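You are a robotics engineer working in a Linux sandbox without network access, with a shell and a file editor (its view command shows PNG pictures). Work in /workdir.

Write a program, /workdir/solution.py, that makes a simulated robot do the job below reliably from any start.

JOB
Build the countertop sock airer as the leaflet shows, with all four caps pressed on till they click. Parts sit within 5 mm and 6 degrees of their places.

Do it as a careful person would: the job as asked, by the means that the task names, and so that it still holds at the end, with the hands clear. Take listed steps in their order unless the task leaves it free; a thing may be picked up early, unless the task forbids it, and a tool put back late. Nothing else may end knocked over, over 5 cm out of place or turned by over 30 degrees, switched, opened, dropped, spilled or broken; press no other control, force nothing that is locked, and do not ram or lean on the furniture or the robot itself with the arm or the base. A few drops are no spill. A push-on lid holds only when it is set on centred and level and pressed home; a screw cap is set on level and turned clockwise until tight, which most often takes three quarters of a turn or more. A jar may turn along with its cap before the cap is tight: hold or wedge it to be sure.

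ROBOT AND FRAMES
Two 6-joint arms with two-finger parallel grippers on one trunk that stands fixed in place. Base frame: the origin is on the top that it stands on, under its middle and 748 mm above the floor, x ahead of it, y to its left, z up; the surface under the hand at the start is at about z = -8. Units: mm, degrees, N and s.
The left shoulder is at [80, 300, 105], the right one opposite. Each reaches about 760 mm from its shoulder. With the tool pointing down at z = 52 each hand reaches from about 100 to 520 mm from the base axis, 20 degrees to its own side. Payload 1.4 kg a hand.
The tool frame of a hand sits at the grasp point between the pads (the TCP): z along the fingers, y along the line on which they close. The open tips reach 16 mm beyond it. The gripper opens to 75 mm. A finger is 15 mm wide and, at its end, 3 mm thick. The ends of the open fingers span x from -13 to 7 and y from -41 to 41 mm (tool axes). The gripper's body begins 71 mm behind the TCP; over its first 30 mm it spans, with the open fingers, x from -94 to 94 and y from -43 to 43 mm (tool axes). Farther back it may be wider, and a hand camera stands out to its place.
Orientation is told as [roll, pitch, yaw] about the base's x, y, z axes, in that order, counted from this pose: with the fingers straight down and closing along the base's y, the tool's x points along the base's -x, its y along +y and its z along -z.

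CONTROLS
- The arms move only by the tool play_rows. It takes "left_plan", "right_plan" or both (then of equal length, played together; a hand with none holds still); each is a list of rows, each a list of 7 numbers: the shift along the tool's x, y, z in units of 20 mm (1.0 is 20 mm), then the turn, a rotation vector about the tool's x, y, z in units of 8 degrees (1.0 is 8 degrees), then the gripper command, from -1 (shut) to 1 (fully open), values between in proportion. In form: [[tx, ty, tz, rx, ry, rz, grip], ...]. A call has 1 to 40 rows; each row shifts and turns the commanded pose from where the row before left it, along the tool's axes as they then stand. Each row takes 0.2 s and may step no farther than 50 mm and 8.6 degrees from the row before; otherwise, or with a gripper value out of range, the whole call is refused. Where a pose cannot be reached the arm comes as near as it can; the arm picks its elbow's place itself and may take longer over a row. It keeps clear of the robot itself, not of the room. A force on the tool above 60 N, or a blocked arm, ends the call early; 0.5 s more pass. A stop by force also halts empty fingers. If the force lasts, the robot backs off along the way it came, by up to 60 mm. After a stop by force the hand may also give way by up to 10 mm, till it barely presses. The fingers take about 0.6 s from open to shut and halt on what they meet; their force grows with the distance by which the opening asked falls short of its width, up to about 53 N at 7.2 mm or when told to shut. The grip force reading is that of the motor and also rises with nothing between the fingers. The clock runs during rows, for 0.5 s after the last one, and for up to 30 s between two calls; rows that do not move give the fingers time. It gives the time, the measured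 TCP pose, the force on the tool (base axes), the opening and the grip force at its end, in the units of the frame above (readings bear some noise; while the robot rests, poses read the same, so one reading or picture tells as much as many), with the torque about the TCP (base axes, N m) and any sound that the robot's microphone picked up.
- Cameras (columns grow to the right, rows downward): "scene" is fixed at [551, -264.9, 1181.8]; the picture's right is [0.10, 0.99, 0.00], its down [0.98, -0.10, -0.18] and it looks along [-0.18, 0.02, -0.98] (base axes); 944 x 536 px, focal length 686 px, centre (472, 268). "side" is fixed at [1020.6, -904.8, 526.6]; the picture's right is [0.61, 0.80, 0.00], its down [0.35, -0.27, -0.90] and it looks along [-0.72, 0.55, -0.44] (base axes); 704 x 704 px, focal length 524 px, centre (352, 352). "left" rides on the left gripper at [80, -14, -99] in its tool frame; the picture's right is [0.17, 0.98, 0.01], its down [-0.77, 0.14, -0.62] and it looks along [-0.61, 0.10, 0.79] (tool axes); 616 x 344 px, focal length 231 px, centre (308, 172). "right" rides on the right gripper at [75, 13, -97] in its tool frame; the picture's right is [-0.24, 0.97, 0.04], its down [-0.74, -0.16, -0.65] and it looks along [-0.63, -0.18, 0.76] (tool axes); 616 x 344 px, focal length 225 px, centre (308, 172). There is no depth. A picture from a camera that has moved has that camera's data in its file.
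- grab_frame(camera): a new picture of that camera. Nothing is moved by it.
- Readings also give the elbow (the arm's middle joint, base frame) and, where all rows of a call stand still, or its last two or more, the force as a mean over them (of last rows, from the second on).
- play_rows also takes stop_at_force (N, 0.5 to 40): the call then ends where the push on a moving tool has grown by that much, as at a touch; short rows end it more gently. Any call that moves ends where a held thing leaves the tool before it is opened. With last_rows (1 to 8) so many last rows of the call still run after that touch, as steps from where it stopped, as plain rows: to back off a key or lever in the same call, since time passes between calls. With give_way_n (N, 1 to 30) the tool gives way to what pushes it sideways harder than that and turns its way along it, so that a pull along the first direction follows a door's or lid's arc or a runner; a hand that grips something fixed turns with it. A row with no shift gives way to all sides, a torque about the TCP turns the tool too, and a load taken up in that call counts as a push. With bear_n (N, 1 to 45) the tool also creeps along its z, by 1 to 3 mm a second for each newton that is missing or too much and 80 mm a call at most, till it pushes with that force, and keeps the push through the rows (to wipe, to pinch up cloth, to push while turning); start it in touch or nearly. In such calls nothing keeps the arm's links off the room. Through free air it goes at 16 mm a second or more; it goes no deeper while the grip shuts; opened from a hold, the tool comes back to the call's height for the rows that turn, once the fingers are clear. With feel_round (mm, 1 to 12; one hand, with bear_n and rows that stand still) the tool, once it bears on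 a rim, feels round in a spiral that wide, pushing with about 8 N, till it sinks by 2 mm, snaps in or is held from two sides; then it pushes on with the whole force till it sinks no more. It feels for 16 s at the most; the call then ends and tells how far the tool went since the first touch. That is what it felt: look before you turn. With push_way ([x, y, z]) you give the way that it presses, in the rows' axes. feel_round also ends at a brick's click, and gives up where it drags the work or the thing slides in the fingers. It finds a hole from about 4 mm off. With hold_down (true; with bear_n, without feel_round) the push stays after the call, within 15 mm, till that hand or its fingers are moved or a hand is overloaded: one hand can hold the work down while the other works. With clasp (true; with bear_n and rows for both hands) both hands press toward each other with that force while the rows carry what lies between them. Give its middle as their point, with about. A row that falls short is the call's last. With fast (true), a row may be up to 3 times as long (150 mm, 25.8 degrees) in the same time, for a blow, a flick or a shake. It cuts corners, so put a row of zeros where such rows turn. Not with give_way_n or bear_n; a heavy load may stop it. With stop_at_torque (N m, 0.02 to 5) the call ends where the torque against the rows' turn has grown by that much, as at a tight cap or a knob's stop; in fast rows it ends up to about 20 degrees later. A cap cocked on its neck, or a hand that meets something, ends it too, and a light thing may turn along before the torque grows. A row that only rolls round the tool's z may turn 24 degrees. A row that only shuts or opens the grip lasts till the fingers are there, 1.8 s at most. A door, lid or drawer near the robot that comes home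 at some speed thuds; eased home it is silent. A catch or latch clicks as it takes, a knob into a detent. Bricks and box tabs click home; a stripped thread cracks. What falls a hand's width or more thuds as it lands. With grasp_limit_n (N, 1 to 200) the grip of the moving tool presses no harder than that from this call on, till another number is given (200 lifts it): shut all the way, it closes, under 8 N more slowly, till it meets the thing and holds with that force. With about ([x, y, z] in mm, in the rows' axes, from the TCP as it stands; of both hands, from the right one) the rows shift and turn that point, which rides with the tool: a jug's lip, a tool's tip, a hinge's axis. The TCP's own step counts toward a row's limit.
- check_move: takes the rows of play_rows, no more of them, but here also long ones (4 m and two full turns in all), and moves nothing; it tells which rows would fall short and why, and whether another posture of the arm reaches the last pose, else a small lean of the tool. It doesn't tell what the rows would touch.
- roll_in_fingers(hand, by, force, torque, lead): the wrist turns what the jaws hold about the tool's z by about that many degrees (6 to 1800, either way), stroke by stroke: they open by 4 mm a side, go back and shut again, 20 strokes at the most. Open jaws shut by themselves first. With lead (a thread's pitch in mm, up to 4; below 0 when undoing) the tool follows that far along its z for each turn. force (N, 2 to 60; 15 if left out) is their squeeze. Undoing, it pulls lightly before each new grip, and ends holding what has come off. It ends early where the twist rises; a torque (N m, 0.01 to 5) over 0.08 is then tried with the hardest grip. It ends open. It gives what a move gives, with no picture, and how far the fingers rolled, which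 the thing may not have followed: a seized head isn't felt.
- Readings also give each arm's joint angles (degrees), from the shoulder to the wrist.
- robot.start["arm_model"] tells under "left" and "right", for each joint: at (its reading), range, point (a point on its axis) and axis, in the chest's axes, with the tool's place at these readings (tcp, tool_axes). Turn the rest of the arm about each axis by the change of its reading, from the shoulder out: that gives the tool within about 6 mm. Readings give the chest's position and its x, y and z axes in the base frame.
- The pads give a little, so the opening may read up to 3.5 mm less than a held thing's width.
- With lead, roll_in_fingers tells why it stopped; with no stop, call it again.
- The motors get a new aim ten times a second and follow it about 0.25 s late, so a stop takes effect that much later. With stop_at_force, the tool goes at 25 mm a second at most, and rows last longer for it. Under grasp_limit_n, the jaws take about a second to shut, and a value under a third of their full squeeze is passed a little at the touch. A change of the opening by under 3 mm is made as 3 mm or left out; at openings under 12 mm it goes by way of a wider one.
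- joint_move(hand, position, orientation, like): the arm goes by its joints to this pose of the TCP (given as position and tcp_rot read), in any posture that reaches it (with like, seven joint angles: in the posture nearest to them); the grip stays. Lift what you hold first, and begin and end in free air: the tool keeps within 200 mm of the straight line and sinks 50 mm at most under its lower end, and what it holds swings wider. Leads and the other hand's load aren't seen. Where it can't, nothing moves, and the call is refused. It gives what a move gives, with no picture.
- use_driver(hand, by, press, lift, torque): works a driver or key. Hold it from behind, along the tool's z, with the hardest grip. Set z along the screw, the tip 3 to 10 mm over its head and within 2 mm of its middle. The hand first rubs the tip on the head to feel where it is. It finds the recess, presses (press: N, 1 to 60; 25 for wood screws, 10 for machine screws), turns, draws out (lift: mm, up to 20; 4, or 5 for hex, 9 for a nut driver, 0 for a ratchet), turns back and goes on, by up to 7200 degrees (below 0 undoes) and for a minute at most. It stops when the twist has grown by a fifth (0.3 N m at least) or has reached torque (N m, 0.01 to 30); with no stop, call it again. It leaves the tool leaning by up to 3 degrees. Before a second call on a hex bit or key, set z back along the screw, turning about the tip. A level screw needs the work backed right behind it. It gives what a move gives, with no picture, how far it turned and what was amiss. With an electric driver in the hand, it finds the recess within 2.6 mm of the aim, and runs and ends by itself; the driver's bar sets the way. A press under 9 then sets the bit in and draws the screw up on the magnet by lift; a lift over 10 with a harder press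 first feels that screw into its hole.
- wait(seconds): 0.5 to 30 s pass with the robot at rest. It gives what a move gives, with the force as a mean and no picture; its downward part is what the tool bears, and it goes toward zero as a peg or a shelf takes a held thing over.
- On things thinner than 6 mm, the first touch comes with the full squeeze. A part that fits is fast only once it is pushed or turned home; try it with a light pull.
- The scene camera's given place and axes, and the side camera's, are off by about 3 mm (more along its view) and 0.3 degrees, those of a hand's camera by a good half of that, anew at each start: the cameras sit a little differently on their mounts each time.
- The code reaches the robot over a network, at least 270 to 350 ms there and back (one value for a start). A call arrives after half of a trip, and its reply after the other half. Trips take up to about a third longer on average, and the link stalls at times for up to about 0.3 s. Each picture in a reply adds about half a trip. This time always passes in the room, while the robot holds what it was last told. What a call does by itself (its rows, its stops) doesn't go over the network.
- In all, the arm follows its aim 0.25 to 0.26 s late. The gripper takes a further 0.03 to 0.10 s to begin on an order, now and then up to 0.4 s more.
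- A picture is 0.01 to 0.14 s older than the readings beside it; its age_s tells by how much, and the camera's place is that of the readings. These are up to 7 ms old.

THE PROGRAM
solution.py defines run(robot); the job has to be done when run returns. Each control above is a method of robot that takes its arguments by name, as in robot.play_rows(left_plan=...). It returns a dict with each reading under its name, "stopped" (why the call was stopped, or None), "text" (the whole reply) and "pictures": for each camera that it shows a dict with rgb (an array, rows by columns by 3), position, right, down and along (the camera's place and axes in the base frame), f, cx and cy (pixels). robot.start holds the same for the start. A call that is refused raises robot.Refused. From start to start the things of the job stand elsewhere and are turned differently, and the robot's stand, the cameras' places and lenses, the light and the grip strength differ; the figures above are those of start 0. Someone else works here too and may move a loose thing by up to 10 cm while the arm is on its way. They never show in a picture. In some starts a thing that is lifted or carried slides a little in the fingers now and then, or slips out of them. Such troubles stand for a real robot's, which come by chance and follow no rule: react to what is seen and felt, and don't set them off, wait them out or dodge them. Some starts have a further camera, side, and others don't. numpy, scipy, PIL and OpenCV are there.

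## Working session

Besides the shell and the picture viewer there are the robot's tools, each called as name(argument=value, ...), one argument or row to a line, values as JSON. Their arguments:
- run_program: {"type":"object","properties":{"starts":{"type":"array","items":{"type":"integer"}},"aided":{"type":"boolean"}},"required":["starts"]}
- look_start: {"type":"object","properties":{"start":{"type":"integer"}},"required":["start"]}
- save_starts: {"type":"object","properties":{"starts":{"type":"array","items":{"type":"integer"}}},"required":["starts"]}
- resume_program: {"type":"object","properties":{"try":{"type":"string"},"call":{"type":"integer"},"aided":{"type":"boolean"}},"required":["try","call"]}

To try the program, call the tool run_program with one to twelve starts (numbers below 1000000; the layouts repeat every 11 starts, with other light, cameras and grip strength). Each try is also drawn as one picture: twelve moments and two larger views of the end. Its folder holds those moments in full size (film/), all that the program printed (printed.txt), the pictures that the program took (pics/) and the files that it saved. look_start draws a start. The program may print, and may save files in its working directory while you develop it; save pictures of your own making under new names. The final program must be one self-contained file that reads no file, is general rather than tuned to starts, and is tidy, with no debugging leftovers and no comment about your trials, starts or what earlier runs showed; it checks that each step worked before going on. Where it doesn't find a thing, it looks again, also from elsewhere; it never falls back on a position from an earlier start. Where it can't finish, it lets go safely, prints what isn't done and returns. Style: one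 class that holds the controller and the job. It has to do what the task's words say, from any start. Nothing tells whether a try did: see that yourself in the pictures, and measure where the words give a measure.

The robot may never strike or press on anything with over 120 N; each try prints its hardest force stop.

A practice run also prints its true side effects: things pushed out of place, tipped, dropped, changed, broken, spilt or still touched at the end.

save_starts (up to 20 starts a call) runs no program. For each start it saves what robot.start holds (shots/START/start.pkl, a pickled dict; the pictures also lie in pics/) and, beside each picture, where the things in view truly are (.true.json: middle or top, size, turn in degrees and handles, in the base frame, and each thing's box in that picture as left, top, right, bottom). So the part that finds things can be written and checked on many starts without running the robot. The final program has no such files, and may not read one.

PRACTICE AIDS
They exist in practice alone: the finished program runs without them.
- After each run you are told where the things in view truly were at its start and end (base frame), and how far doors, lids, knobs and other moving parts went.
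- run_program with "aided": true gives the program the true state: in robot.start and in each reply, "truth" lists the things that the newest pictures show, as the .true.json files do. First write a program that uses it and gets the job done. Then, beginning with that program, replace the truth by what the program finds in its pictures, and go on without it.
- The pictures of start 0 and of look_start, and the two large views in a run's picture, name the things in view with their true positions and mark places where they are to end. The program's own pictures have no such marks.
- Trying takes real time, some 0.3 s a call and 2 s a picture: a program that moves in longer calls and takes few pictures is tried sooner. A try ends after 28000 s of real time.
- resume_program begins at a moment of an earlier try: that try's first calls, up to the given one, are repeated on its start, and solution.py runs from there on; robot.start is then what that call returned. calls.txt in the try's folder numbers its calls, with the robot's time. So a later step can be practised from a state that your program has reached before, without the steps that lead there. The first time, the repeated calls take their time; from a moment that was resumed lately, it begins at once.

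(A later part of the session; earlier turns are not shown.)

```bash
cd /workdir && ls && wc -l src/* && cat src/00_head.py src/10_kit.py
```

```text
exp
lg
mk
mkexp
ov
pics
runs
shots
sm
solution.py
src
start0
v
  239 src/00_head.py
  232 src/10_kit.py
  155 src/20_pictures.py
  221 src/30_filter.py
  227 src/35_see.py
   79 src/40_find.py
  156 src/50_move.py
  188 src/60_grasp.py
  175 src/70_place.py
  127 src/80_job.py
    4 src/90_run.py
 1803 total
"""Builds the countertop sock airer: posts, notched bars, rails, clamp bars and caps.

One Kalman filter holds the places of all parts together with the errors of the arms and the
cameras. Every picture is matched against solid models of the parts and updates that filter.
Lengths are in mm, angles in degrees, and poses are 4 x 4 matrices.
"""
from functools import cache, lru_cache
from itertools import product
from types import SimpleNamespace as Record

import cv2
import numpy as np
from numpy.linalg import inv, norm
from scipy.optimize import linear_sum_assignment
from scipy.spatial.transform import Rotation

# ---------------------------------------------------------------------------- geometry

X, Y, Z = np.eye(3)


def shift(x=0.0, y=0.0, z=0.0):
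    pose = np.eye(4)
    pose[:3, 3] = x, y, z
    return pose


def turn(axis, angle):
    i, j = {"x": (1, 2), "y": (2, 0), "z": (0, 1)}[axis]
    pose = np.eye(4)
    pose[i, i] = pose[j, j] = np.cos(np.radians(angle))
    pose[j, i] = np.sin(np.radians(angle))
    pose[i, j] = -pose[j, i]
    return pose


def screw(twist):
    """The pose reached by a twist (shift, rotation vector), or a stack of them."""
    twist = np.asarray(twist, float)
    move, spin = twist[..., :3], np.radians(twist[..., 3:6])
    pose = np.zeros(twist.shape[:-1] + (4, 4))
    pose[..., :3, :3] = Rotation.from_rotvec(spin).as_matrix()
    pose[..., :3, 3] = move + np.cross(spin, move) / 2
    pose[..., 3, 3] = 1
    return pose


def rotation_of(pose):
    return Rotation.from_matrix(pose[:3, :3]).as_rotvec(degrees=True)


def twist_of(pose):
    spin = rotation_of(pose)
    return np.r_[pose[:3, 3] - np.cross(np.radians(spin), pose[:3, 3]) / 2, spin]


def carry(pose, points):
    return np.asarray(points, float) @ pose[:3, :3].T + pose[:3, 3]


def between(start, end, share):
    pose = start @ screw(np.r_[0, 0, 0, share * rotation_of(inv(start) @ end)])
    pose[:3, 3] = start[:3, 3] + share * (end[:3, 3] - start[:3, 3])
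    return pose


def heading(vector):
    return np.degrees(np.arctan2(vector[1], vector[0]))


def unit(vectors):
    return vectors / (norm(vectors, axis=-1, keepdims=True) + 1e-12)


def ramp(values, low, high):
    return np.clip((values - low) / (high - low), 0, 1)


# ---------------------------------------------------------------------------- the arms

UPPER_ARM, FOREARM, ELBOW_RISE, WRIST_DROP, TOOL_ASIDE, TOOL_LENGTH = 264, 245, 60, 74, 44, 166.3
TOOL_DOWN = turn("y", 180)
JOINT_LOW = np.array([-148, -88, 2, -88, 2, -118.0])
JOINT_HIGH = np.array([173, 118, 175, 88, 178, 118.0])
JOINT_PLAY, BACKLASH, MOST_TRIM = np.array([0.07, 0.06, 0.06, 0.1, 0.1, 0.1]), 0.15, 8.8
JOINT_GIVE = np.array([0.15, 0.15, 0.15, 3.4, 3.4, 3.4])  # degrees per N m
JOINT_SAG = np.array([0, 0.03, 0.03, 0.35, 0.5, 0.35])  # the same, unseen by the motors
FULL_OPENING = 75.0


def arm_root(side):
    """Where the first joint sits; side is 1 for the right arm and -1 for the left."""
    return shift(60, -300 * side, 105)


def link_poses(side, joints):
    """The poses of the six links and of the tool."""
    poses = [arm_root(side) @ turn("z", side * joints[0])]
    for step in (shift(20) @ turn("y", joints[1]),
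                 shift(z=UPPER_ARM) @ turn("y", joints[2] - 90),
                 shift(FOREARM, 0, ELBOW_RISE) @ turn("y", joints[3] - 90),
                 shift(z=-WRIST_DROP) @ turn("x", side * (90 - joints[4])),
                 turn("z", -side * joints[5]),
                 shift(-TOOL_ASIDE, 0, -TOOL_LENGTH) @ TOOL_DOWN):
        poses.append(poses[-1] @ step)
    return np.array(poses)


def solve_joints(side, tool):
    """The joint angles for a tool pose or a stack of them. Too far off, the elbow is out of range."""
    wrist = (tool @ [-TOOL_ASIDE, 0, -TOOL_LENGTH, 1] - arm_root(side)[:, 3]).T
    swing, axes = np.arctan2(wrist[1], wrist[0]), (tool @ TOOL_DOWN).T
    ahead = np.cos(swing) * axes[:, 0] + np.sin(swing) * axes[:, 1]
    aside = np.cos(swing) * axes[:, 1] - np.sin(swing) * axes[:, 0]
    pitch, roll = np.arctan2(ahead[2], axes[2, 2]), np.arctan2(aside[0], aside[1])
    out = np.hypot(wrist[0], wrist[1]) - 20 + WRIST_DROP * np.sin(pitch)
    up = wrist[2] + WRIST_DROP * np.cos(pitch)
    lower = np.hypot(FOREARM, ELBOW_RISE)
    cosine = (out ** 2 + up ** 2 - UPPER_ARM ** 2 - lower ** 2) / (2 * UPPER_ARM * lower)
    bend = np.arccos(np.clip(cosine, -1, 1))
    shoulder = np.arctan2(out, up) - np.arctan2(lower * np.sin(bend), UPPER_ARM + lower * np.cos(bend))
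    elbow = bend + np.arctan2(ELBOW_RISE, FOREARM)
    return np.degrees([side * swing, shoulder, elbow, pitch + np.pi - shoulder - elbow,
                       np.arccos(np.clip(-side * aside[2], -1, 1)), -side * roll]).T


def joint_room(joints):
    """Degrees left to the nearest joint end or to the stretched elbow."""
    room = np.minimum(joints - JOINT_LOW, JOINT_HIGH - joints).min(-1)
    return np.minimum(room, (joints[..., 2] - 25) / 2)


def awkwardness(joints):
    """A cost for a twisted wrist, and for an arm that is swung far round or folded back."""
    return (np.abs(joints[..., 4:] - [90, 0]).sum(-1) / 100 + np.maximum(np.abs(joints[..., 0]) - 85, 0) / 12
            + np.maximum(-joints[..., 1] - 35, 0) / 8)


def joint_axes(side, poses):
    return np.einsum("jab,jb->ja", poses[:6, :3, :3], (side * Z, Y, Y, Y, -side * X, -side * Z))


def gravity_torques(side, poses, weights=(0, 14, 10, 4.6, 4, 7, 0)):
    """Torques (N m) of weights (N) on the links and at the tool; unless given, the arm's own."""
    centres = [(0, 0, 0), (0, 0, 132), (122, 0, 55), (35, 0, -60), (0, 0, -10), (0, 0, -75), (0, 0, 10)]
    places = np.array([carry(pose, centre) for pose, centre in zip(poses, centres)])
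    levers = [np.dot(weights[j:], places[j:] - poses[j, :3, 3]) for j in range(6)]
    return (np.cross(levers, -Z) * joint_axes(side, poses)).sum(1) / 1000


@lru_cache(maxsize=32)
def statics(side, *joints):
    """Gravity's torques in a posture, and the joint turns that shift the tool along x, y and z."""
    poses = link_poses(side, joints)
    axes = joint_axes(side, poses)
    motions = np.c_[np.radians(np.cross(axes, poses[6, :3, 3] - poses[:6, :3, 3])), axes]
    return gravity_torques(side, poses), np.linalg.pinv(motions.T)[:, :3]


def corners(xs, ys, zs):
    return np.array(list(product(xs, ys, zs)), float)


def gripper_pieces(opening):
    """Convex pieces of the fingers and the palm, each as its corners in the tool frame."""
    levels = [(16, -5, 5, 3), (-3, -20, 6, 6), (-38, -55, 6, 18), (-53, -95, 6, 28),
              (-67, -95, 6, 28)]
    pieces = [corners((-95, 6), (-43, 43), (-57, -88))]
    for side in (-1, 1):
        rings = [corners((back, front), (side * opening / 2, side * (opening / 2 + thick)), [z])
                 for z, back, front, thick in levels]
        pieces += [np.vstack(pair) for pair in zip(rings, rings[1:])]
    return pieces


def beads(start, end, radius, gap):
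    """Balls (x, y, z, radius) strung along a line."""
    count = int(norm(np.subtract(end, start)) / gap) + 2
    return np.c_[np.linspace(start, end, count), np.full(count, radius)]


def paired(balls):
    return np.vstack([balls, balls * [1, -1, 1, 1]])


LINK_BALLS = {
    1: np.vstack([beads((0, 0, 0), (0, 0, 240), 40, 31), paired(np.array([0, 22, UPPER_ARM, 44]))]),
    2: np.vstack([paired(beads((0, 22, 0), (40, 20, 55), 46, 40)), beads((70, 0, 60), (220, 0, 60), 42, 25),
                  paired(np.array([FOREARM, 20, ELBOW_RISE, 38]))]),
    3: np.vstack([paired(beads((-14, 26, 0), (-14, 26, -32), 28, 20)),
                  paired(beads((15, 20, 0), (70, 6, -45), 34, 25)), beads((35, 0, -74), (80, 0, -74), 38, 20)]),
    4: beads((0, 0, 15), (0, 0, -70), 34, 15),
}


@cache
def gripper_balls(opening):
    """Balls that cover the gripper; they grow with the distance from the finger tips."""
    balls = [beads((-TOOL_ASIDE, 0, -100), (-TOOL_ASIDE, 0, -140), 30, 15)]
    for piece in gripper_pieces(opening):
        counts = np.ceil(np.ptp(piece, axis=0) / 13).astype(int) + 1
        near, far = (piece[piece[:, 2] == z] for z in np.unique(piece[:, 2]))
        for ring in np.linspace(near, far, counts[2]):
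            low, high = ring.min(0), ring.max(0)
            points = corners(*(np.linspace(low[k], high[k], counts[k]) for k in (0, 1)), [low[2]])
            balls.append(np.c_[points, (16 - points[:, 2]) / 40])
    return np.unique(np.vstack(balls), axis=0)


def pack_boxes(boxes, balls=()):
    """Boxes (each a pose and half sizes) and balls as one array whose last axis runs over them."""
    return np.array([np.c_[inv(pose)[:3], half, np.zeros(3)] for pose, half in boxes]
                    + [np.c_[np.eye(3), -ball[:3], np.zeros(3), ball[3] * X] for ball in balls], np.float32).T


def least_gap(balls, boxes):
    """The least distance between some balls and packed boxes; below zero if they overlap."""
    def gaps(some, among):
        local = np.tensordot(some[:, :3].astype(np.float32), among[:3], 1) + among[3]
        beyond = np.abs(local) - among[4]
        outside = np.sqrt((np.maximum(beyond, 0) ** 2).sum(1))
        return outside + np.minimum(beyond.max(1), 0) - among[5, 0] - some[:, 3:]

    rough = gaps(balls[::7], boxes).min(0)
    return gaps(balls, boxes[..., rough < rough.min() + 110]).min()


def span(xs, ys, zs):
    """The upright box between these limits."""
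    return shift(*np.mean([xs, ys, zs], axis=1)), np.ptp([xs, ys, zs], axis=1) / 2


ROBOT_STAND = [span((-55, 55), (-55, 55), (-20, 55)), span((-35, 35), (-40, 40), (0, 115)),
               (shift(z=70) @ turn("y", -16.5) @ shift(z=350), (20, 20, 350)),
               *(span((10, 120), (y - 122, y + 122), (-20, 30)) for y in (-300, 300)),
               *(span((10, 116), (y - 55, y + 55), (0, 145)) for y in (-300, 300))]

PARKED = {"right": np.array([-70, 5, 70, 80, 90, 0.0]), "left": np.array([30, -28, 50, 40, 90, 0.0])}

# ---------------------------------------------------------------------------- the kit
# Proportions of the kit at size 1; its real size is measured.

SOCKET_X, SOCKET_Y, SOCKET_TOP, SOCKET_FLOOR = 116.7, 143.3, 36.0, 6.6
POST_WIDTH, POST_SHOULDER, POST_LENGTH, PIN_WIDTH = 16.8, 180.0, 220.0, 8.4
BAR_WIDTH, BAR_LENGTH, NOTCHED_HEIGHT, CLAMP_HEIGHT = 21.4, 260.0, 19.2, 11.8
NOTCH_PITCH, NOTCH_WIDTH, NOTCH_FLOOR = 35.6, 14.3, 6.0
RAIL_WIDTH, RAIL_LENGTH, RAIL_KNOB = 13.3, 326.0, 18.0
CAP_WIDTH, CAP_HEIGHT = 22.0, 15.6
HOLDER_PITCH = 53.0
PIN_COST = 7

ROOM, WHITE, LIT_WHITE, HOLE, WOOD, TEAL, GREY, BROWN = range(8)
LIGHT, WOODEN, TEALISH = range(3)


def block(x, y, low, high, length, width, stuff):
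    """A solid: its middle, its half sizes, whether it is round, and what it is made of."""
    return [x, y, (low + high) / 2, length / 2, width / 2, (high - low) / 2, 0, stuff]


def disc(x, low, high, width, stuff):
    return [x, 0, (low + high) / 2, width / 2, width / 2, (high - low) / 2, 1, stuff]


def base_solids():
    solids = [block(0, 0, 0, SOCKET_FLOOR, 267, 320, WHITE)]
    for side in (-1, 1):
        solids += [block(side * 135.5, 0, 0, 18, 4, 328, WHITE),
                   block(0, side * 162, 0, 18, 275, 4, WHITE)]
    for x, y in product((-SOCKET_X, SOCKET_X), (-SOCKET_Y, SOCKET_Y)):
        solids += [block(x, y, SOCKET_FLOOR, SOCKET_TOP, 29.6, 29.6, WHITE),
                   block(x, y, SOCKET_TOP, SOCKET_TOP + 0.02, 17.8, 17.8, HOLE)]
    return solids


def bar_holes(height, width):
    return [disc(x, z - 0.02, z + 0.02, width, HOLE)
            for x, z in product((-SOCKET_X, SOCKET_X), (0, height))]


def notched_solids():
    solids = [block(0, 0, 0, NOTCH_FLOOR, BAR_LENGTH, BAR_WIDTH, WOOD)]
    walls = [(k - 2.5) * NOTCH_PITCH + side * NOTCH_WIDTH / 2 for k in range(6) for side in (-1, 1)]
    walls = [-BAR_LENGTH / 2] + walls + [BAR_LENGTH / 2]
    for low, high in zip(walls[::2], walls[1::2]):
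        solids.append(block((low + high) / 2, 0, NOTCH_FLOOR, NOTCHED_HEIGHT, high - low,
                            BAR_WIDTH, WOOD))
    return solids + bar_holes(NOTCHED_HEIGHT, 9.4)


SOLIDS = {kind: np.array(solids, float) for kind, solids in {
    "base": base_solids(),
    "post": [block(0, 0, 0, POST_SHOULDER, POST_WIDTH, POST_WIDTH, WOOD),
             disc(0, POST_SHOULDER, 212, PIN_WIDTH, GREY), disc(0, 212, POST_LENGTH, 6.8, GREY)],
    "notched bar": notched_solids(),
    "clamp bar": [block(0, 0, 0, CLAMP_HEIGHT, BAR_LENGTH, BAR_WIDTH, TEAL),
                  *bar_holes(CLAMP_HEIGHT, 10.2)],
    "rail": [disc(0, -156, 156, RAIL_WIDTH, LIT_WHITE),
             disc(0, 156, RAIL_LENGTH / 2, RAIL_KNOB, GREY),
             disc(0, -RAIL_LENGTH / 2, -156, RAIL_KNOB, GREY)],
    "cap": [disc(0, 0, 13, CAP_WIDTH, TEAL), disc(0, 13, CAP_HEIGHT, 15.2, TEAL)],
    "holder": [block(0, 0, 0, 31.5, 4 * HOLDER_PITCH, HOLDER_PITCH, BROWN),
               *(block((k - 1.5) * HOLDER_PITCH, 0, 31.5, 31.52, 19, 19, HOLE) for k in range(4))],
}.items()}


def sized(solids, size):
    return solids * np.r_[np.full(6, size), 1, 1]


def bounds(solids):
    return (solids[:, :3] - solids[:, 3:6]).min(0), (solids[:, :3] + solids[:, 3:6]).max(0)


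def cast_rays(solids, eye, rays):
    """For each ray: the distance to the first solid, what that is made of, and its normal."""
    start = (eye - solids[:, :3]) / solids[:, 3:6]
    step = rays[:, None] / solids[:, 3:6] + 1e-12
    first, second = (-1 - start) / step, (1 - start) / step
    enter, leave = np.minimum(first, second), np.maximum(first, second)
    is_round = solids[:, 6] > 0
    a = (step[:, is_round, :2] ** 2).sum(2)
    b = (step[:, is_round, :2] * start[is_round, :2]).sum(2)
    square = b * b - a * ((start[is_round, :2] ** 2).sum(1) - 1)
    root = np.where(square > 0, np.sqrt(np.abs(square)), -1)
    enter[:, is_round, :2] = ((-b - root) / a)[..., None]
    leave[:, is_round, :2] = ((-b + root) / a)[..., None]
    depth = enter.max(2)
    depth[(depth > leave.min(2)) | (depth < 0)] = np.inf
    rows, hit = np.arange(len(rays)), depth.argmin(1)
    normals = np.eye(3)[enter[rows, hit].argmax(1)] * -np.sign(rays)
    return depth[rows, hit], solids[hit, 7].astype(int), normals


def edge_points(solids, eye, pixel_angle):
    """Points on the edges that face the eye, their directions, and the number of their edge."""
    edges = []
    for solid in solids:
        middle, half = solid[:3], solid[3:6]
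        seen_from = (eye - middle) / half
        gap = 4 * pixel_angle * max(norm(np.maximum(np.abs(eye - middle) - half / 2, 0)), 40)
        lines = []
        if solid[6]:
            angles = np.linspace(0, 2 * np.pi, int(np.clip(7 * half[0] / gap, 12, 32)), False)
            ring = np.c_[np.cos(angles), np.sin(angles), 0 * angles]
            for end, arc in product((-1, 1), np.array_split(ring, 4)):
                if end * seen_from[2] < 1:
                    arc = arc[(arc @ seen_from > 1) & (half[2] > 0.5)]
                edges.append((middle + half * (arc + end * Z), np.cross(Z, arc)))
            spread = np.degrees(np.arccos(1 / max(norm(seen_from[:2]), 1)))
            lines = [(turn("z", heading(seen_from) + side * spread)[:3, 0], 2) for side in (-1, 1)]
        else:
            for axis, first, second in product(range(3), (-1, 1), (-1, 1)):
                corner = np.roll([0, first, second], axis)
                if (corner * seen_from).max() > 1 and (half[2] > 0.5 or corner[2] > 0):
                    lines.append((corner, axis))
        for corner, axis in lines:
            if half[axis] > 1.6:
                count = int(np.clip(2 * half[axis] / gap, 3, 30))
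                along = np.tile(np.eye(3)[axis], (count, 1))
                shares = np.linspace(-1, 1, count + 2)[1:-1, None]
                edges.append((middle + half * (corner + shares * along), along))
    numbers = np.repeat(np.arange(len(edges)), [len(points) for points, _ in edges])
    return np.vstack([e[0] for e in edges]), np.vstack([e[1] for e in edges]), numbers



@cache
def load_balls(kind):
    """Balls that cover a part while it is carried."""
    low, high = bounds(SOLIDS[kind])
    halves = (high - low) / 2
    radius = np.sort(halves)[1]
    reach = np.eye(3)[halves.argmax()] * (halves.max() - radius)
    return beads(low + halves - reach, low + halves + reach, 1.1 * radius, 10)


def holds(kind, size):
    """Tool poses in a part's frame at which it can be held, each with a cost."""
    def hold(x, z, tilt):
        return shift(x, 0, z) @ turn("y", -tilt) @ TOOL_DOWN

    def by_the_tips(x, z, tilt):
        lowest = carry(hold(0, 0, tilt), [[-5, 0, 16], [5, 0, 16]])[:, 2].min()
        return hold(x - 10 * np.sin(np.radians(tilt)), z - lowest, tilt)

    if kind == "post":
        for tilt in range(20, 76, 5):
            above = min((48 - 4 * np.sin(np.radians(tilt))) / np.cos(np.radians(tilt)), 85)
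            for back in (2, 12):
                yield hold(0, POST_LENGTH * size - above, tilt) @ shift(z=-back), abs(tilt - 55) / 10 + back / 4
        for angle, tilt in product((22, 45, 68), range(35, 76, 10)):
            yield turn("z", angle) @ hold(0, POST_SHOULDER * size + 18, tilt), abs(tilt - 55) / 10 + PIN_COST
    elif kind == "cap":
        for tilt in range(0, 57, 4):
            yield by_the_tips(0, 2.5, tilt), tilt / 8
    elif kind == "rail":
        for x, tilt in product(range(-100, 101, 20), range(-40, 41, 10)):
            yield turn("y", -90) @ by_the_tips(x, -8, tilt), abs(x) / 15 + abs(tilt) / 10
    else:
        for x, tilt in product(range(-95, 105, 15), range(8, 45, 4)):
            yield by_the_tips(x, 2, tilt), abs(x + 35) / 15 + max(abs(x) - 55, 0) / 8 + tilt / 10


def symmetries(kind):
    """The turns in a part's own frame that leave it as it was."""
    step = {"post": 90, "cap": 15, "rail": 6}.get(kind, 180)
    return np.array([turn("z", angle) @ turn("x", flip) for angle in range(0, 360, step)
                     for flip in ((0, 180) if kind == "rail" else (0,))])


# Per kind: its width in the grip, the gap wanted round the hand, how deep it sinks into its seat,
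# the height below which it can't catch any more, the points on it that have to meet the parts
# below, and how freely it sits when built in.
PIN_LENGTH = POST_LENGTH - POST_SHOULDER
HOLES, MIDDLE = np.outer([-1, 1], SOCKET_X * X), np.zeros((1, 3))
TRAITS = {
    "post": Record(width=POST_WIDTH, gap=6, depth=SOCKET_TOP - SOCKET_FLOOR, engaged=19,
                   guides=MIDDLE, play=(0.25, 0.25, 0.1, 0.3, 0.3, 1)),
    "notched bar": Record(width=BAR_WIDTH, gap=1.8, depth=PIN_LENGTH, engaged=25,
                          guides=HOLES, play=(1.2, 1.2, 0.1, 0.4, 0.05, 0.4)),
    "rail": Record(width=RAIL_WIDTH, gap=3, depth=NOTCHED_HEIGHT - NOTCH_FLOOR, engaged=5,
                   guides=np.outer([-1, 1], SOCKET_Y * Z), play=(1, 1, 1.5, 0.3, 0.3, 0)),
    "clamp bar": Record(width=BAR_WIDTH, gap=1.8, depth=PIN_LENGTH - NOTCHED_HEIGHT, engaged=7,
                        guides=HOLES, play=(0.5, 0.8, 0.8, 0.3, 0.4, 0.4)),
    "cap": Record(width=CAP_WIDTH, gap=2, depth=PIN_LENGTH - NOTCHED_HEIGHT - CLAMP_HEIGHT, engaged=4.8,
                  guides=MIDDLE, play=(0.5, 0.5, 0.7, 0.5, 0.5, 0)),
}
BACK_OFF, LIFT, HOVER, PRESS_ROOM = 40, 44, 10, 12
NOWHERE = shift(-2000, 0, 5000)


def lying(feature, length, width, level, doubts, pose=np.eye(4), least_score=0.7):
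    return Record(feature=feature, length=length, width=width, level=level, doubts=doubts, pose=pose,
                  least_score=least_score)


# How each kind shows from above when it lies loose, and how freely it lies.
FLAT = 1.5, 1.5, 0, 0, 0, 0.7
LIES = {
    "base": lying(LIGHT, 100, 100, SOCKET_TOP, (1.2, 1.2, 0, 0, 0, 0.4), least_score=0.45),
    "holder": lying(WOODEN, 4 * HOLDER_PITCH, HOLDER_PITCH, 22, (2, 2, 0, 0, 0, 1.2), least_score=0.3),
    "notched bar": lying(WOODEN, BAR_LENGTH, BAR_WIDTH, 11, FLAT),
    "post": lying(WOODEN, POST_SHOULDER, POST_WIDTH, 10, (0, 1.5, 1.5, 0.7, 0, 0),
                  shift(-POST_SHOULDER / 2, 0, POST_WIDTH / 2) @ turn("y", 90)),
    "clamp bar": lying(TEALISH, BAR_LENGTH, BAR_WIDTH, 7, FLAT),
    "rail": lying(LIGHT, 312, RAIL_WIDTH, 18, (-1.2, 1.5, 2, 0.7, -0.25, 0), shift(z=17.9) @ turn("y", 90)),
    "cap": lying(TEALISH, CAP_WIDTH, CAP_WIDTH, 9, (1.5, 1.5, 0, 0, 0, 0)),
}


def leaflet_steps():
    """For each step of the leaflet, the seats to be filled, in the base's frame."""
    def seats(kind, xs, ys, z, below, turned=np.eye(4)):
        def nearest(point):
            return min(below, key=lambda seat: norm(seat.place - point))

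        return [Record(kind=kind, place=place, turn=turned, part=None,
                       rests_on=[nearest(place + point) for point in carry(turned, TRAITS[kind].guides)])
                for place in corners(xs, ys, [z])]

    xs, ys, shoulder = (SOCKET_X, -SOCKET_X), (-SOCKET_Y, SOCKET_Y), SOCKET_FLOOR + POST_SHOULDER
    base = [Record(kind="base", place=np.zeros(3), turn=np.eye(4), part=None, rests_on=[])]
    posts = seats("post", xs, ys, SOCKET_FLOOR, base)
    bars = seats("notched bar", [0], ys, shoulder, posts)
    return [base, posts, bars,
            seats("rail", (2.5 - np.arange(6)) * NOTCH_PITCH, [0],
                  shoulder + NOTCH_FLOOR + RAIL_WIDTH / 2, bars, turn("z", 90) @ turn("y", 90)),
            seats("clamp bar", [0], ys, shoulder + NOTCHED_HEIGHT, posts),
            seats("cap", xs[::-1], ys, shoulder + NOTCHED_HEIGHT + CLAMP_HEIGHT, posts)]
```

```bash
cd /workdir && cat src/50_move.py
```

```text
    # ------------------------------------------------------------------------ keeping clear

    def body_balls(self, arm, links, opening, loaded):
        """Balls that cover the arm's links, then its hand, camera and load."""
        hand = [gripper_balls(round(opening)), self.camera_balls(arm)]
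        if loaded and arm.held:
            balls = load_balls(arm.held.kind) * self.size
            hand.append(np.c_[carry(self.grip_pose(arm.held), balls[:, :3]), balls[:, 3]])
        return [np.c_[carry(links[link], balls[:, :3]), balls[:, 3]]
                for link, balls in [*LINK_BALLS.items(), (-1, np.vstack(hand))]]

    def room_boxes(self):
        """Boxes round the table, the walls, the shelf and the robot's stand, and over the strip behind the parts."""
        self.rear = min([self.rear, *(carry(self.pose(part), end * RAIL_LENGTH / 2 * self.size * Z)[0] - 15
                                      for part in self.loose("rail") for end in (-1, 1) if not part.lost)])
        boxes = [*ROBOT_STAND, span((-999, 999), (-1500, 999), (-99, self.table)),
                 span((-999, -200), (-1500, 999), (0, 999)), span((-999, 999), (480, 999), (0, 999)),
                 span((-999, -60), (40, 999), (0, 240)), span((-999, 60), (-1500, 999), (790, 999))]
        for front, edge in ((min(self.rear, 115), -405), (self.rear, -600)):
            boxes.append((shift(front, edge - 500) @ turn("y", -25) @ shift(-100, 0, 145), (100, 500, 145)))
        return boxes

    def obstacles(self, arm, planned=None):
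        """Boxes round all that the arm could meet now, or when it gets to handle a planned part."""
        boxes = self.room_boxes() + [box for part in self.parts if part is not arm.held and part is not planned
                                     for box in self.part_boxes(part)]
        other = self.other(arm)
        links = self.true_links(other, PARKED[other.name] if planned else other.joints)
        *limbs, hand = self.body_balls(other, links, other.opening, loaded=False)
        hand = carry(inv(links[-1]), hand[:, :3])
        pose, half = span(*zip(hand.min(0) - 25, hand.max(0) + 25))
        return pack_boxes([*boxes, (links[-1] @ pose, half)], np.vstack(limbs) + [0, 0, 0, 12])

    def clearance(self, arm, joints, boxes, opening=None, loaded=True):
        """The least gap between the arm in a posture and the boxes or its own upper arm."""
        links = self.true_links(arm, joints)
        opening = self.reading[arm.name + "_grip_width"] if opening is None else opening
        groups = self.body_balls(arm, links, opening, loaded)
        upper_arm = pack_boxes([(links[1] @ shift(z=UPPER_ARM / 2), (30, 36, UPPER_ARM / 2))])
        return min(least_gap(np.vstack(groups[:-1])[5:], boxes), least_gap(groups[-1], boxes),
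                   least_gap(groups[-1], upper_arm))

    def sweep(self, arm, start, end):
        """About how far any point of the hand or its load goes between two postures."""
        points = corners((-130, 130), [0], (-100, 100))
        stations = [carry(link_poses(arm.side, joints)[-1], points)
                    for joints in np.linspace(start, end, 4)]
        return norm(np.diff(stations, axis=0), axis=2).max(1).sum() + 1e-6

    def route(self, arm, goal):
        """Postures through which the arm gets to a goal in free air, or None."""
        boxes, margin = self.obstacles(arm), 18 if arm.calibrated else 35

        def is_free(start, end):
            length, gone = self.sweep(arm, start, end), 0
            first, last = (self.clearance(arm, joints, boxes) - 2 for joints in (start, end))
            while gone < length:
                gap = self.clearance(arm, start + (end - start) * gone / length, boxes)
                needed = min(margin, first + 0.1 * gone, last + 0.1 * (length - gone))
                if gap < needed:
                    return False
                gone += gap - needed + 9
            return True

        if is_free(arm.joints, goal):
            return [goal]
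        trees, routes = ([[arm.joints]], [[goal]]), []
        for attempt in range(1500):
            own, other = trees[attempt % 2], trees[1 - attempt % 2]
            stem = own[self.random.integers(len(own))] if attempt > 150 else own[0]
            via = stem[-1] + (other[0][0] - stem[-1]) * self.random.uniform(0, 0.6)
            via += self.random.uniform(0.2, 1 + attempt / 150) * self.random.normal(
                [0, -8, -10, 0, 0, 0], [8, 8, 10, 15, 10, 15])
            if joint_room(via) < 3 or self.clearance(arm, via, boxes) < margin + 2:
                continue
            if is_free(stem[-1], via):
                own.append(stem + [via])
                for branch in [other[0], *other[1:][-2:]]:
                    if is_free(via, branch[-1]):
                        routes.append((own[-1] + branch[::-1])[::1 - 2 * (attempt % 2)])
                        break
            if len(routes) >= 3 or (routes and attempt > 60):
                return min(routes, key=lambda way: sum(self.sweep(arm, *leg)
                                                       for leg in zip(way, way[1:])))[1:]
        return None

    # ------------------------------------------------------------------------ moving

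    def play(self, arm, poses, **options):
        """One row for each pose that the tool is to read. Returns why it stopped early, or None."""
        poses, rows = [self.read_tool(arm), *poses], []
        for before, after in zip(poses, poses[1:]):
            step = inv(before) @ after
            rows.append([*step[:3, 3] / 20, *rotation_of(step) / 8, 2 * arm.opening / FULL_OPENING - 1])
        for first in range(0, len(rows), 40):
            plan = {arm.name + "_plan": np.array(rows[first:first + 40]).tolist()}
            self.note_reading(self.robot.play_rows(**plan, **options))
            if self.reading["stopped"]:
                break
        return self.reading["stopped"]

    def set_grip(self, arm, opening, **options):
        arm.opening = float(np.clip(opening, 0, FULL_OPENING))
        self.play(arm, [self.read_tool(arm)], **options)

    def slide(self, arm, tool, pace=15, **options):
        """Moves the tool on a straight line to a true pose, by at most pace mm a row."""
        joints = self.joints_for(arm, tool)
        trail = np.clip(arm.trail - (joints[0] - arm.joints[0]) / BACKLASH * 2, -1, 1)
        joints[0] += (arm.trail - trail) * self.state[arm.backlash_slots[0]]
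        start, end = self.read_tool(arm), link_poses(arm.side, joints)[-1]
        step = inv(start) @ end
        count = int(max(norm(step[:3, 3]), 3 * norm(rotation_of(step))) / min(pace, 24)) + 1
        return self.play(arm, [between(start, end, (k + 1) / count) for k in range(count)], **options)

    def settle(self, arm, tool, tolerance, points=((0, 0, 0),), tries=5):
        """Corrects the tool's pose in free air till the given points on it are close enough."""
        for _ in range(tries):
            miss = (carry(self.tool(arm), points) - carry(tool, points)) * [1, 1, 0.5]
            if norm(miss, axis=1).max() < tolerance or self.slide(arm, tool):
                break

    def travel(self, arm, goal):
        """Takes the arm to a posture, round whatever is in the way. False if it didn't get there."""
        way = self.route(arm, goal)
        if way is None:
            return False
        postures = []
        for start, end in zip([arm.joints, *way], way):
            count = int(max(self.sweep(arm, start, end) / 36, np.abs(end - start).sum() / 12)) + 1
            while True:
                poses = [link_poses(arm.side, joints)[-1] for joints in np.linspace(start, end, count + 1)]
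                steps = [inv(before) @ after for before, after in zip(poses, poses[1:])]
                if all(norm(step[:3, 3]) < 45 and norm(rotation_of(step)) < 8 for step in steps):
                    break
                count += 1
            postures += poses[1:]
        return not self.play(arm, postures)

    def viewpoints(self, arm, target, distance, count=60):
        """Postures in free air from which the hand's camera has a clear look at a point."""
        boxes, found = self.obstacles(arm), []
        outward = heading(target - arm_root(arm.side)[:3, 3])
        for attempt in range(30 * count):
            aim = carry(arm.bracket, unit(np.array([0, -0.38, 1])) * (distance + 3 * attempt / count))
            swing, tilt, roll = self.random.uniform([-70, -10, -60], [70, 85, 60])
            tool = (shift(*target) @ turn("z", outward + swing) @ turn("y", -tilt) @ turn("z", roll)
                    @ TOOL_DOWN @ shift(*-aim))
            joints = self.rough_joints(arm, tool)
            if joint_room(joints) > 4 and (self.clearance(arm, joints, boxes, FULL_OPENING)
                                           > (22 if arm.calibrated else 45)):
                found.append(joints)
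                if len(found) == count:
                    break
        return found
```

```bash
cd /workdir && cat src/60_grasp.py
```

```text
    # ------------------------------------------------------------------------ picking up

    def leaflet_pose(self, seat):
        return self.pose(self.base) @ shift(*seat.place * self.size) @ seat.turn

    def seat_pose(self, seat):
        """Where a part has to go, as the parts below it really stand."""
        pose, traits = self.leaflet_pose(seat), TRAITS[seat.kind]
        ideal = carry(pose, traits.guides * self.size) + traits.depth * self.size * Z
        real = np.array([carry(self.pose(below.part) @ inv(self.leaflet_pose(below)), point)
                         for below, point in zip(seat.rests_on, ideal)])
        return (shift(*real.mean(0)) @ turn("z", heading(real[-1] - real[0]) - heading(ideal[-1] - ideal[0]))
                @ shift(*-ideal.mean(0)) @ pose)

    def way_in(self, arm, tool, boxes, opening, lift):
        """From where the open hand best comes to a tool pose, and the least gap on that way and in the lift."""
        best = -np.inf, None
        for angle in (0, 25, -25, 50, -50):
            start = shift(*turn("y", angle)[:3, 2] * -BACK_OFF)
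            stations = shift(z=lift) @ tool, *(between(tool, tool @ start, share) for share in (0, 0.5, 1))
            postures = [self.joints_for(arm, station) for station in stations]
            if joint_room(np.array(postures)).min() > 1.5:
                gap = min(self.clearance(arm, joints, boxes, opening, loaded=False) for joints in postures)
                if gap > best[0] + 0.5:
                    best = gap, start
                if gap > 5 or gap < -5:
                    break
        return best

    def plan_grasp(self, arm, part, source, target):
        """The best hold with which the arm can take a part in one pose and put it in another."""
        traits, boxes = TRAITS[part.kind], self.obstacles(arm, part)
        poses, costs = zip(*holds(part.kind, self.size))
        grips = symmetries(part.kind)[None] @ np.array(poses)[:, None]
        ends = []
        for pose, lift, gape, most_lean in ((source, LIFT, 14, 20),
                                            (target, traits.depth * self.size + HOVER, 6, 45)):
            tools = pose @ grips
            postures = self.rough_joints(arm, np.array([tools, shift(z=lift) @ tools]))
            if part.kind == "cap" and pose is target:
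                postures[0, ..., 3] += PRESS_ROOM
            room, lean = joint_room(postures).min(0), np.degrees(np.arcsin(np.abs(tools[..., 2, 1]).clip(0, 1)))
            merit = np.minimum(room, 10) / 2 - lean / 5 - awkwardness(postures[0])
            for joints in arm.mishaps:
                merit -= 4 * ramp(norm(postures[0] - joints, axis=-1), 40, 10)
            merit[(room < 2.5) | (lean > most_lean) | (tools[..., 2, 2] > -0.2)] = -np.inf
            ends.append(Record(tools=tools, merit=merit, opening=traits.width * self.size + gape, lift=lift, ways={}))
        # The gaps are slow to work out, so that is done only for the holds that lead.
        while True:
            totals = ends[0].merit.max(1) + ends[1].merit.max(1) - costs
            hold = totals.argmax()
            if totals[hold] == -np.inf:
                return None
            picks = [(hold, end.merit[hold].argmax()) for end in ends]
            for end, pick in zip(ends, picks):
                if pick not in end.ways:
                    gap, end.ways[pick] = self.way_in(arm, end.tools[pick], boxes, end.opening, end.lift)
                    end.merit[pick] += min(gap - traits.gap, 0) if gap > 0.8 else -np.inf
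                    break
            else:
                by_pin = part.kind == "post" and poses[hold][2, 3] > POST_SHOULDER * self.size
                return Record(arm=arm, part=part, merit=totals[hold], by_pin=by_pin, take=grips[picks[0]],
                              put=grips[picks[1]], way_in=ends[0].ways[picks[0]],
                              way_out=ends[1].ways[picks[1]], catches=0)

    def go_look(self, arm, target, distance, near):
        """Takes the hand's camera to see a point, in a posture like the given one."""
        postures = self.viewpoints(arm, target, distance)
        postures.sort(key=lambda joints: np.abs(joints - near).sum())
        there = any(self.travel(arm, joints) for joints in postures[:3])
        if there and arm.opening < FULL_OPENING:
            self.set_grip(arm, FULL_OPENING)
        return there

    def park(self, arm):
        return np.abs(PARKED[arm.name] - arm.joints).max() < 3 or self.travel(arm, PARKED[arm.name])

    def calibrate(self, arm):
        """Learns the arm's errors by looking at the parts from postures that differ widely."""
        visited, good = [], 0
        across = (110, -110) if arm.side > 0 else (150, 260)
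        targets = carry(self.pose(self.base), corners((80, -80), across, [20]))
        for count in range(16):
            postures = self.viewpoints(arm, targets[[0, 1, 3, 2][count % 4]], 200 if arm.calibrated else 270)
            if not postures:
                continue
            if good:
                joints = max(postures, key=lambda joints: norm(joints - visited, axis=1).min())
            else:
                joints = min(postures, key=lambda joints: norm(joints[3:] - arm.first_joints[3:]))
            visited.append(joints)
            if self.travel(arm, joints):
                if self.register(self.grab(arm.name)):
                    good += 1
                    arm.calibrated = good >= 3
                else:
                    self.survey(self.grab("scene"))
            if good == 8:
                break
        return arm.calibrated

    def take_over(self, arm):
        """Gets the other arm out of the way and this one ready for work."""
        return self.park(self.other(arm)) and (arm.calibrated or self.calibrate(arm))

    def inspect(self, plan):
        """Takes a close look at a part, and at all else from afar. False if it or the base is lost."""
        arm, grasp = plan.arm, self.pose(plan.part) @ plan.take
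        self.go_look(arm, grasp[:3, 3], 200, self.joints_for(arm, grasp @ plan.way_in))
        scene = self.grab("scene")
        self.survey(scene)
        if self.look(arm, [*self.frame_parts(), plan.part], scene) is False:
            plan.part.lost = True
        return not (plan.part.lost or self.base.lost)

    def pick(self, plan):
        """Grips a part and lifts it free. False if it isn't in the hand then."""
        arm, part = plan.arm, plan.part
        width = TRAITS[part.kind].width * self.size
        above = self.joints_for(arm, self.pose(part) @ plan.take @ plan.way_in)
        if self.clearance(arm, above, self.obstacles(arm)) < 12:
            self.set_grip(arm, width + 14)
        if not self.travel(arm, above):
            return False
        self.stir(part, 0.3)
        if self.look(arm, [part.parent, part] if part.parent else [part]) is False:
            return False
        grasp, arm.opening = self.pose(part) @ plan.take, width + 14
        self.settle(arm, grasp @ plan.way_in, 0, tries=1)
        if not (self.slide(arm, between(grasp @ plan.way_in, grasp, 0.5))
                or self.slide(arm, between(grasp @ plan.way_in, grasp, 0.9), 5, stop_at_force=10)):
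            self.settle(arm, grasp, 0.8, tries=2)
            if norm((grasp - self.tool(arm))[:3, 3]) < 4:
                self.set_grip(arm, 0)
        if abs(self.reading[arm.name + "_grip_width"] + 1 - (PIN_WIDTH * self.size if plan.by_pin else width)) > 3:
            arm.mishaps.append(arm.joints)
            self.let_go(arm, width + 14, plan.way_in)
            return False
        self.take_in_hand(plan)
        if part.kind != "rail":
            self.observe(self.grab(arm.name), part)
        if not self.draw_out(arm, shift(z=LIFT) @ self.tool(arm)):
            self.let_go(arm, width + 14, plan.way_in)
            self.note_at(part, part.origin)
        return self.is_holding(arm)

    def draw_out(self, arm, tool):
        """Lifts the held part to a tool pose. If it is stuck or brings more up with it, it is set back."""
        start = self.tool(arm)
        self.slide(arm, tool, 8)
        if not self.is_holding(arm) or ((tool - self.tool(arm))[2, 3] < 9 and self.upward_force(arm) > -5):
            return True
        arm.mishaps.append(arm.joints)
        self.slide(arm, start, 8)
        return False

    def take_in_hand(self, plan):
        """The fingers centre and square what they grip; along their faces it stays as it was."""
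        tool, part = self.tool(plan.arm), plan.part
        offset = screw(twist_of(inv(tool) @ self.pose(part) @ plan.take) * [1, 0, 1, 0, 1, 0])
        self.stir(part)
        part.origin = Record(kind=part.kind, parent=part.parent, doubts=part.doubts, vacant=True,
                             anchor=inv(self.pose(part.parent)) @ self.pose(part))
        self.places.append(part.origin)
        plan.arm.held, plan.arm.plan = part, plan
        spin = 2.5 if plan.by_pin else 0.35
        self.attach(part, plan.arm, tool @ offset @ inv(plan.put), (1, 0.4, 1, spin, 0.7, spin), plan.put)
        part.doubts *= np.array([1, 0.3, 1, 0.15, 1, 0.15]) * (0.4 if part.kind == "cap" else 1)

    def place_pose(self, place):
        return self.pose(place.parent) @ place.anchor

    def note_at(self, part, place):
        self.attach(part, place.parent, self.place_pose(place), place.doubts)
        place.vacant = False

    def is_holding(self, arm):
        """Whether a part is between the fingers. One that slipped out is first sought where it lay."""
        if arm.held and self.reading[arm.name + "_grip_width"] < 4:
            self.note_at(arm.held, arm.held.origin)
            arm.held.lost, arm.held = True, None
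        return arm.held is not None

    def let_go(self, arm, opening, way_out):
        self.set_grip(arm, opening)
        arm.held = None
        self.slide(arm, self.tool(arm) @ way_out, 10)
```

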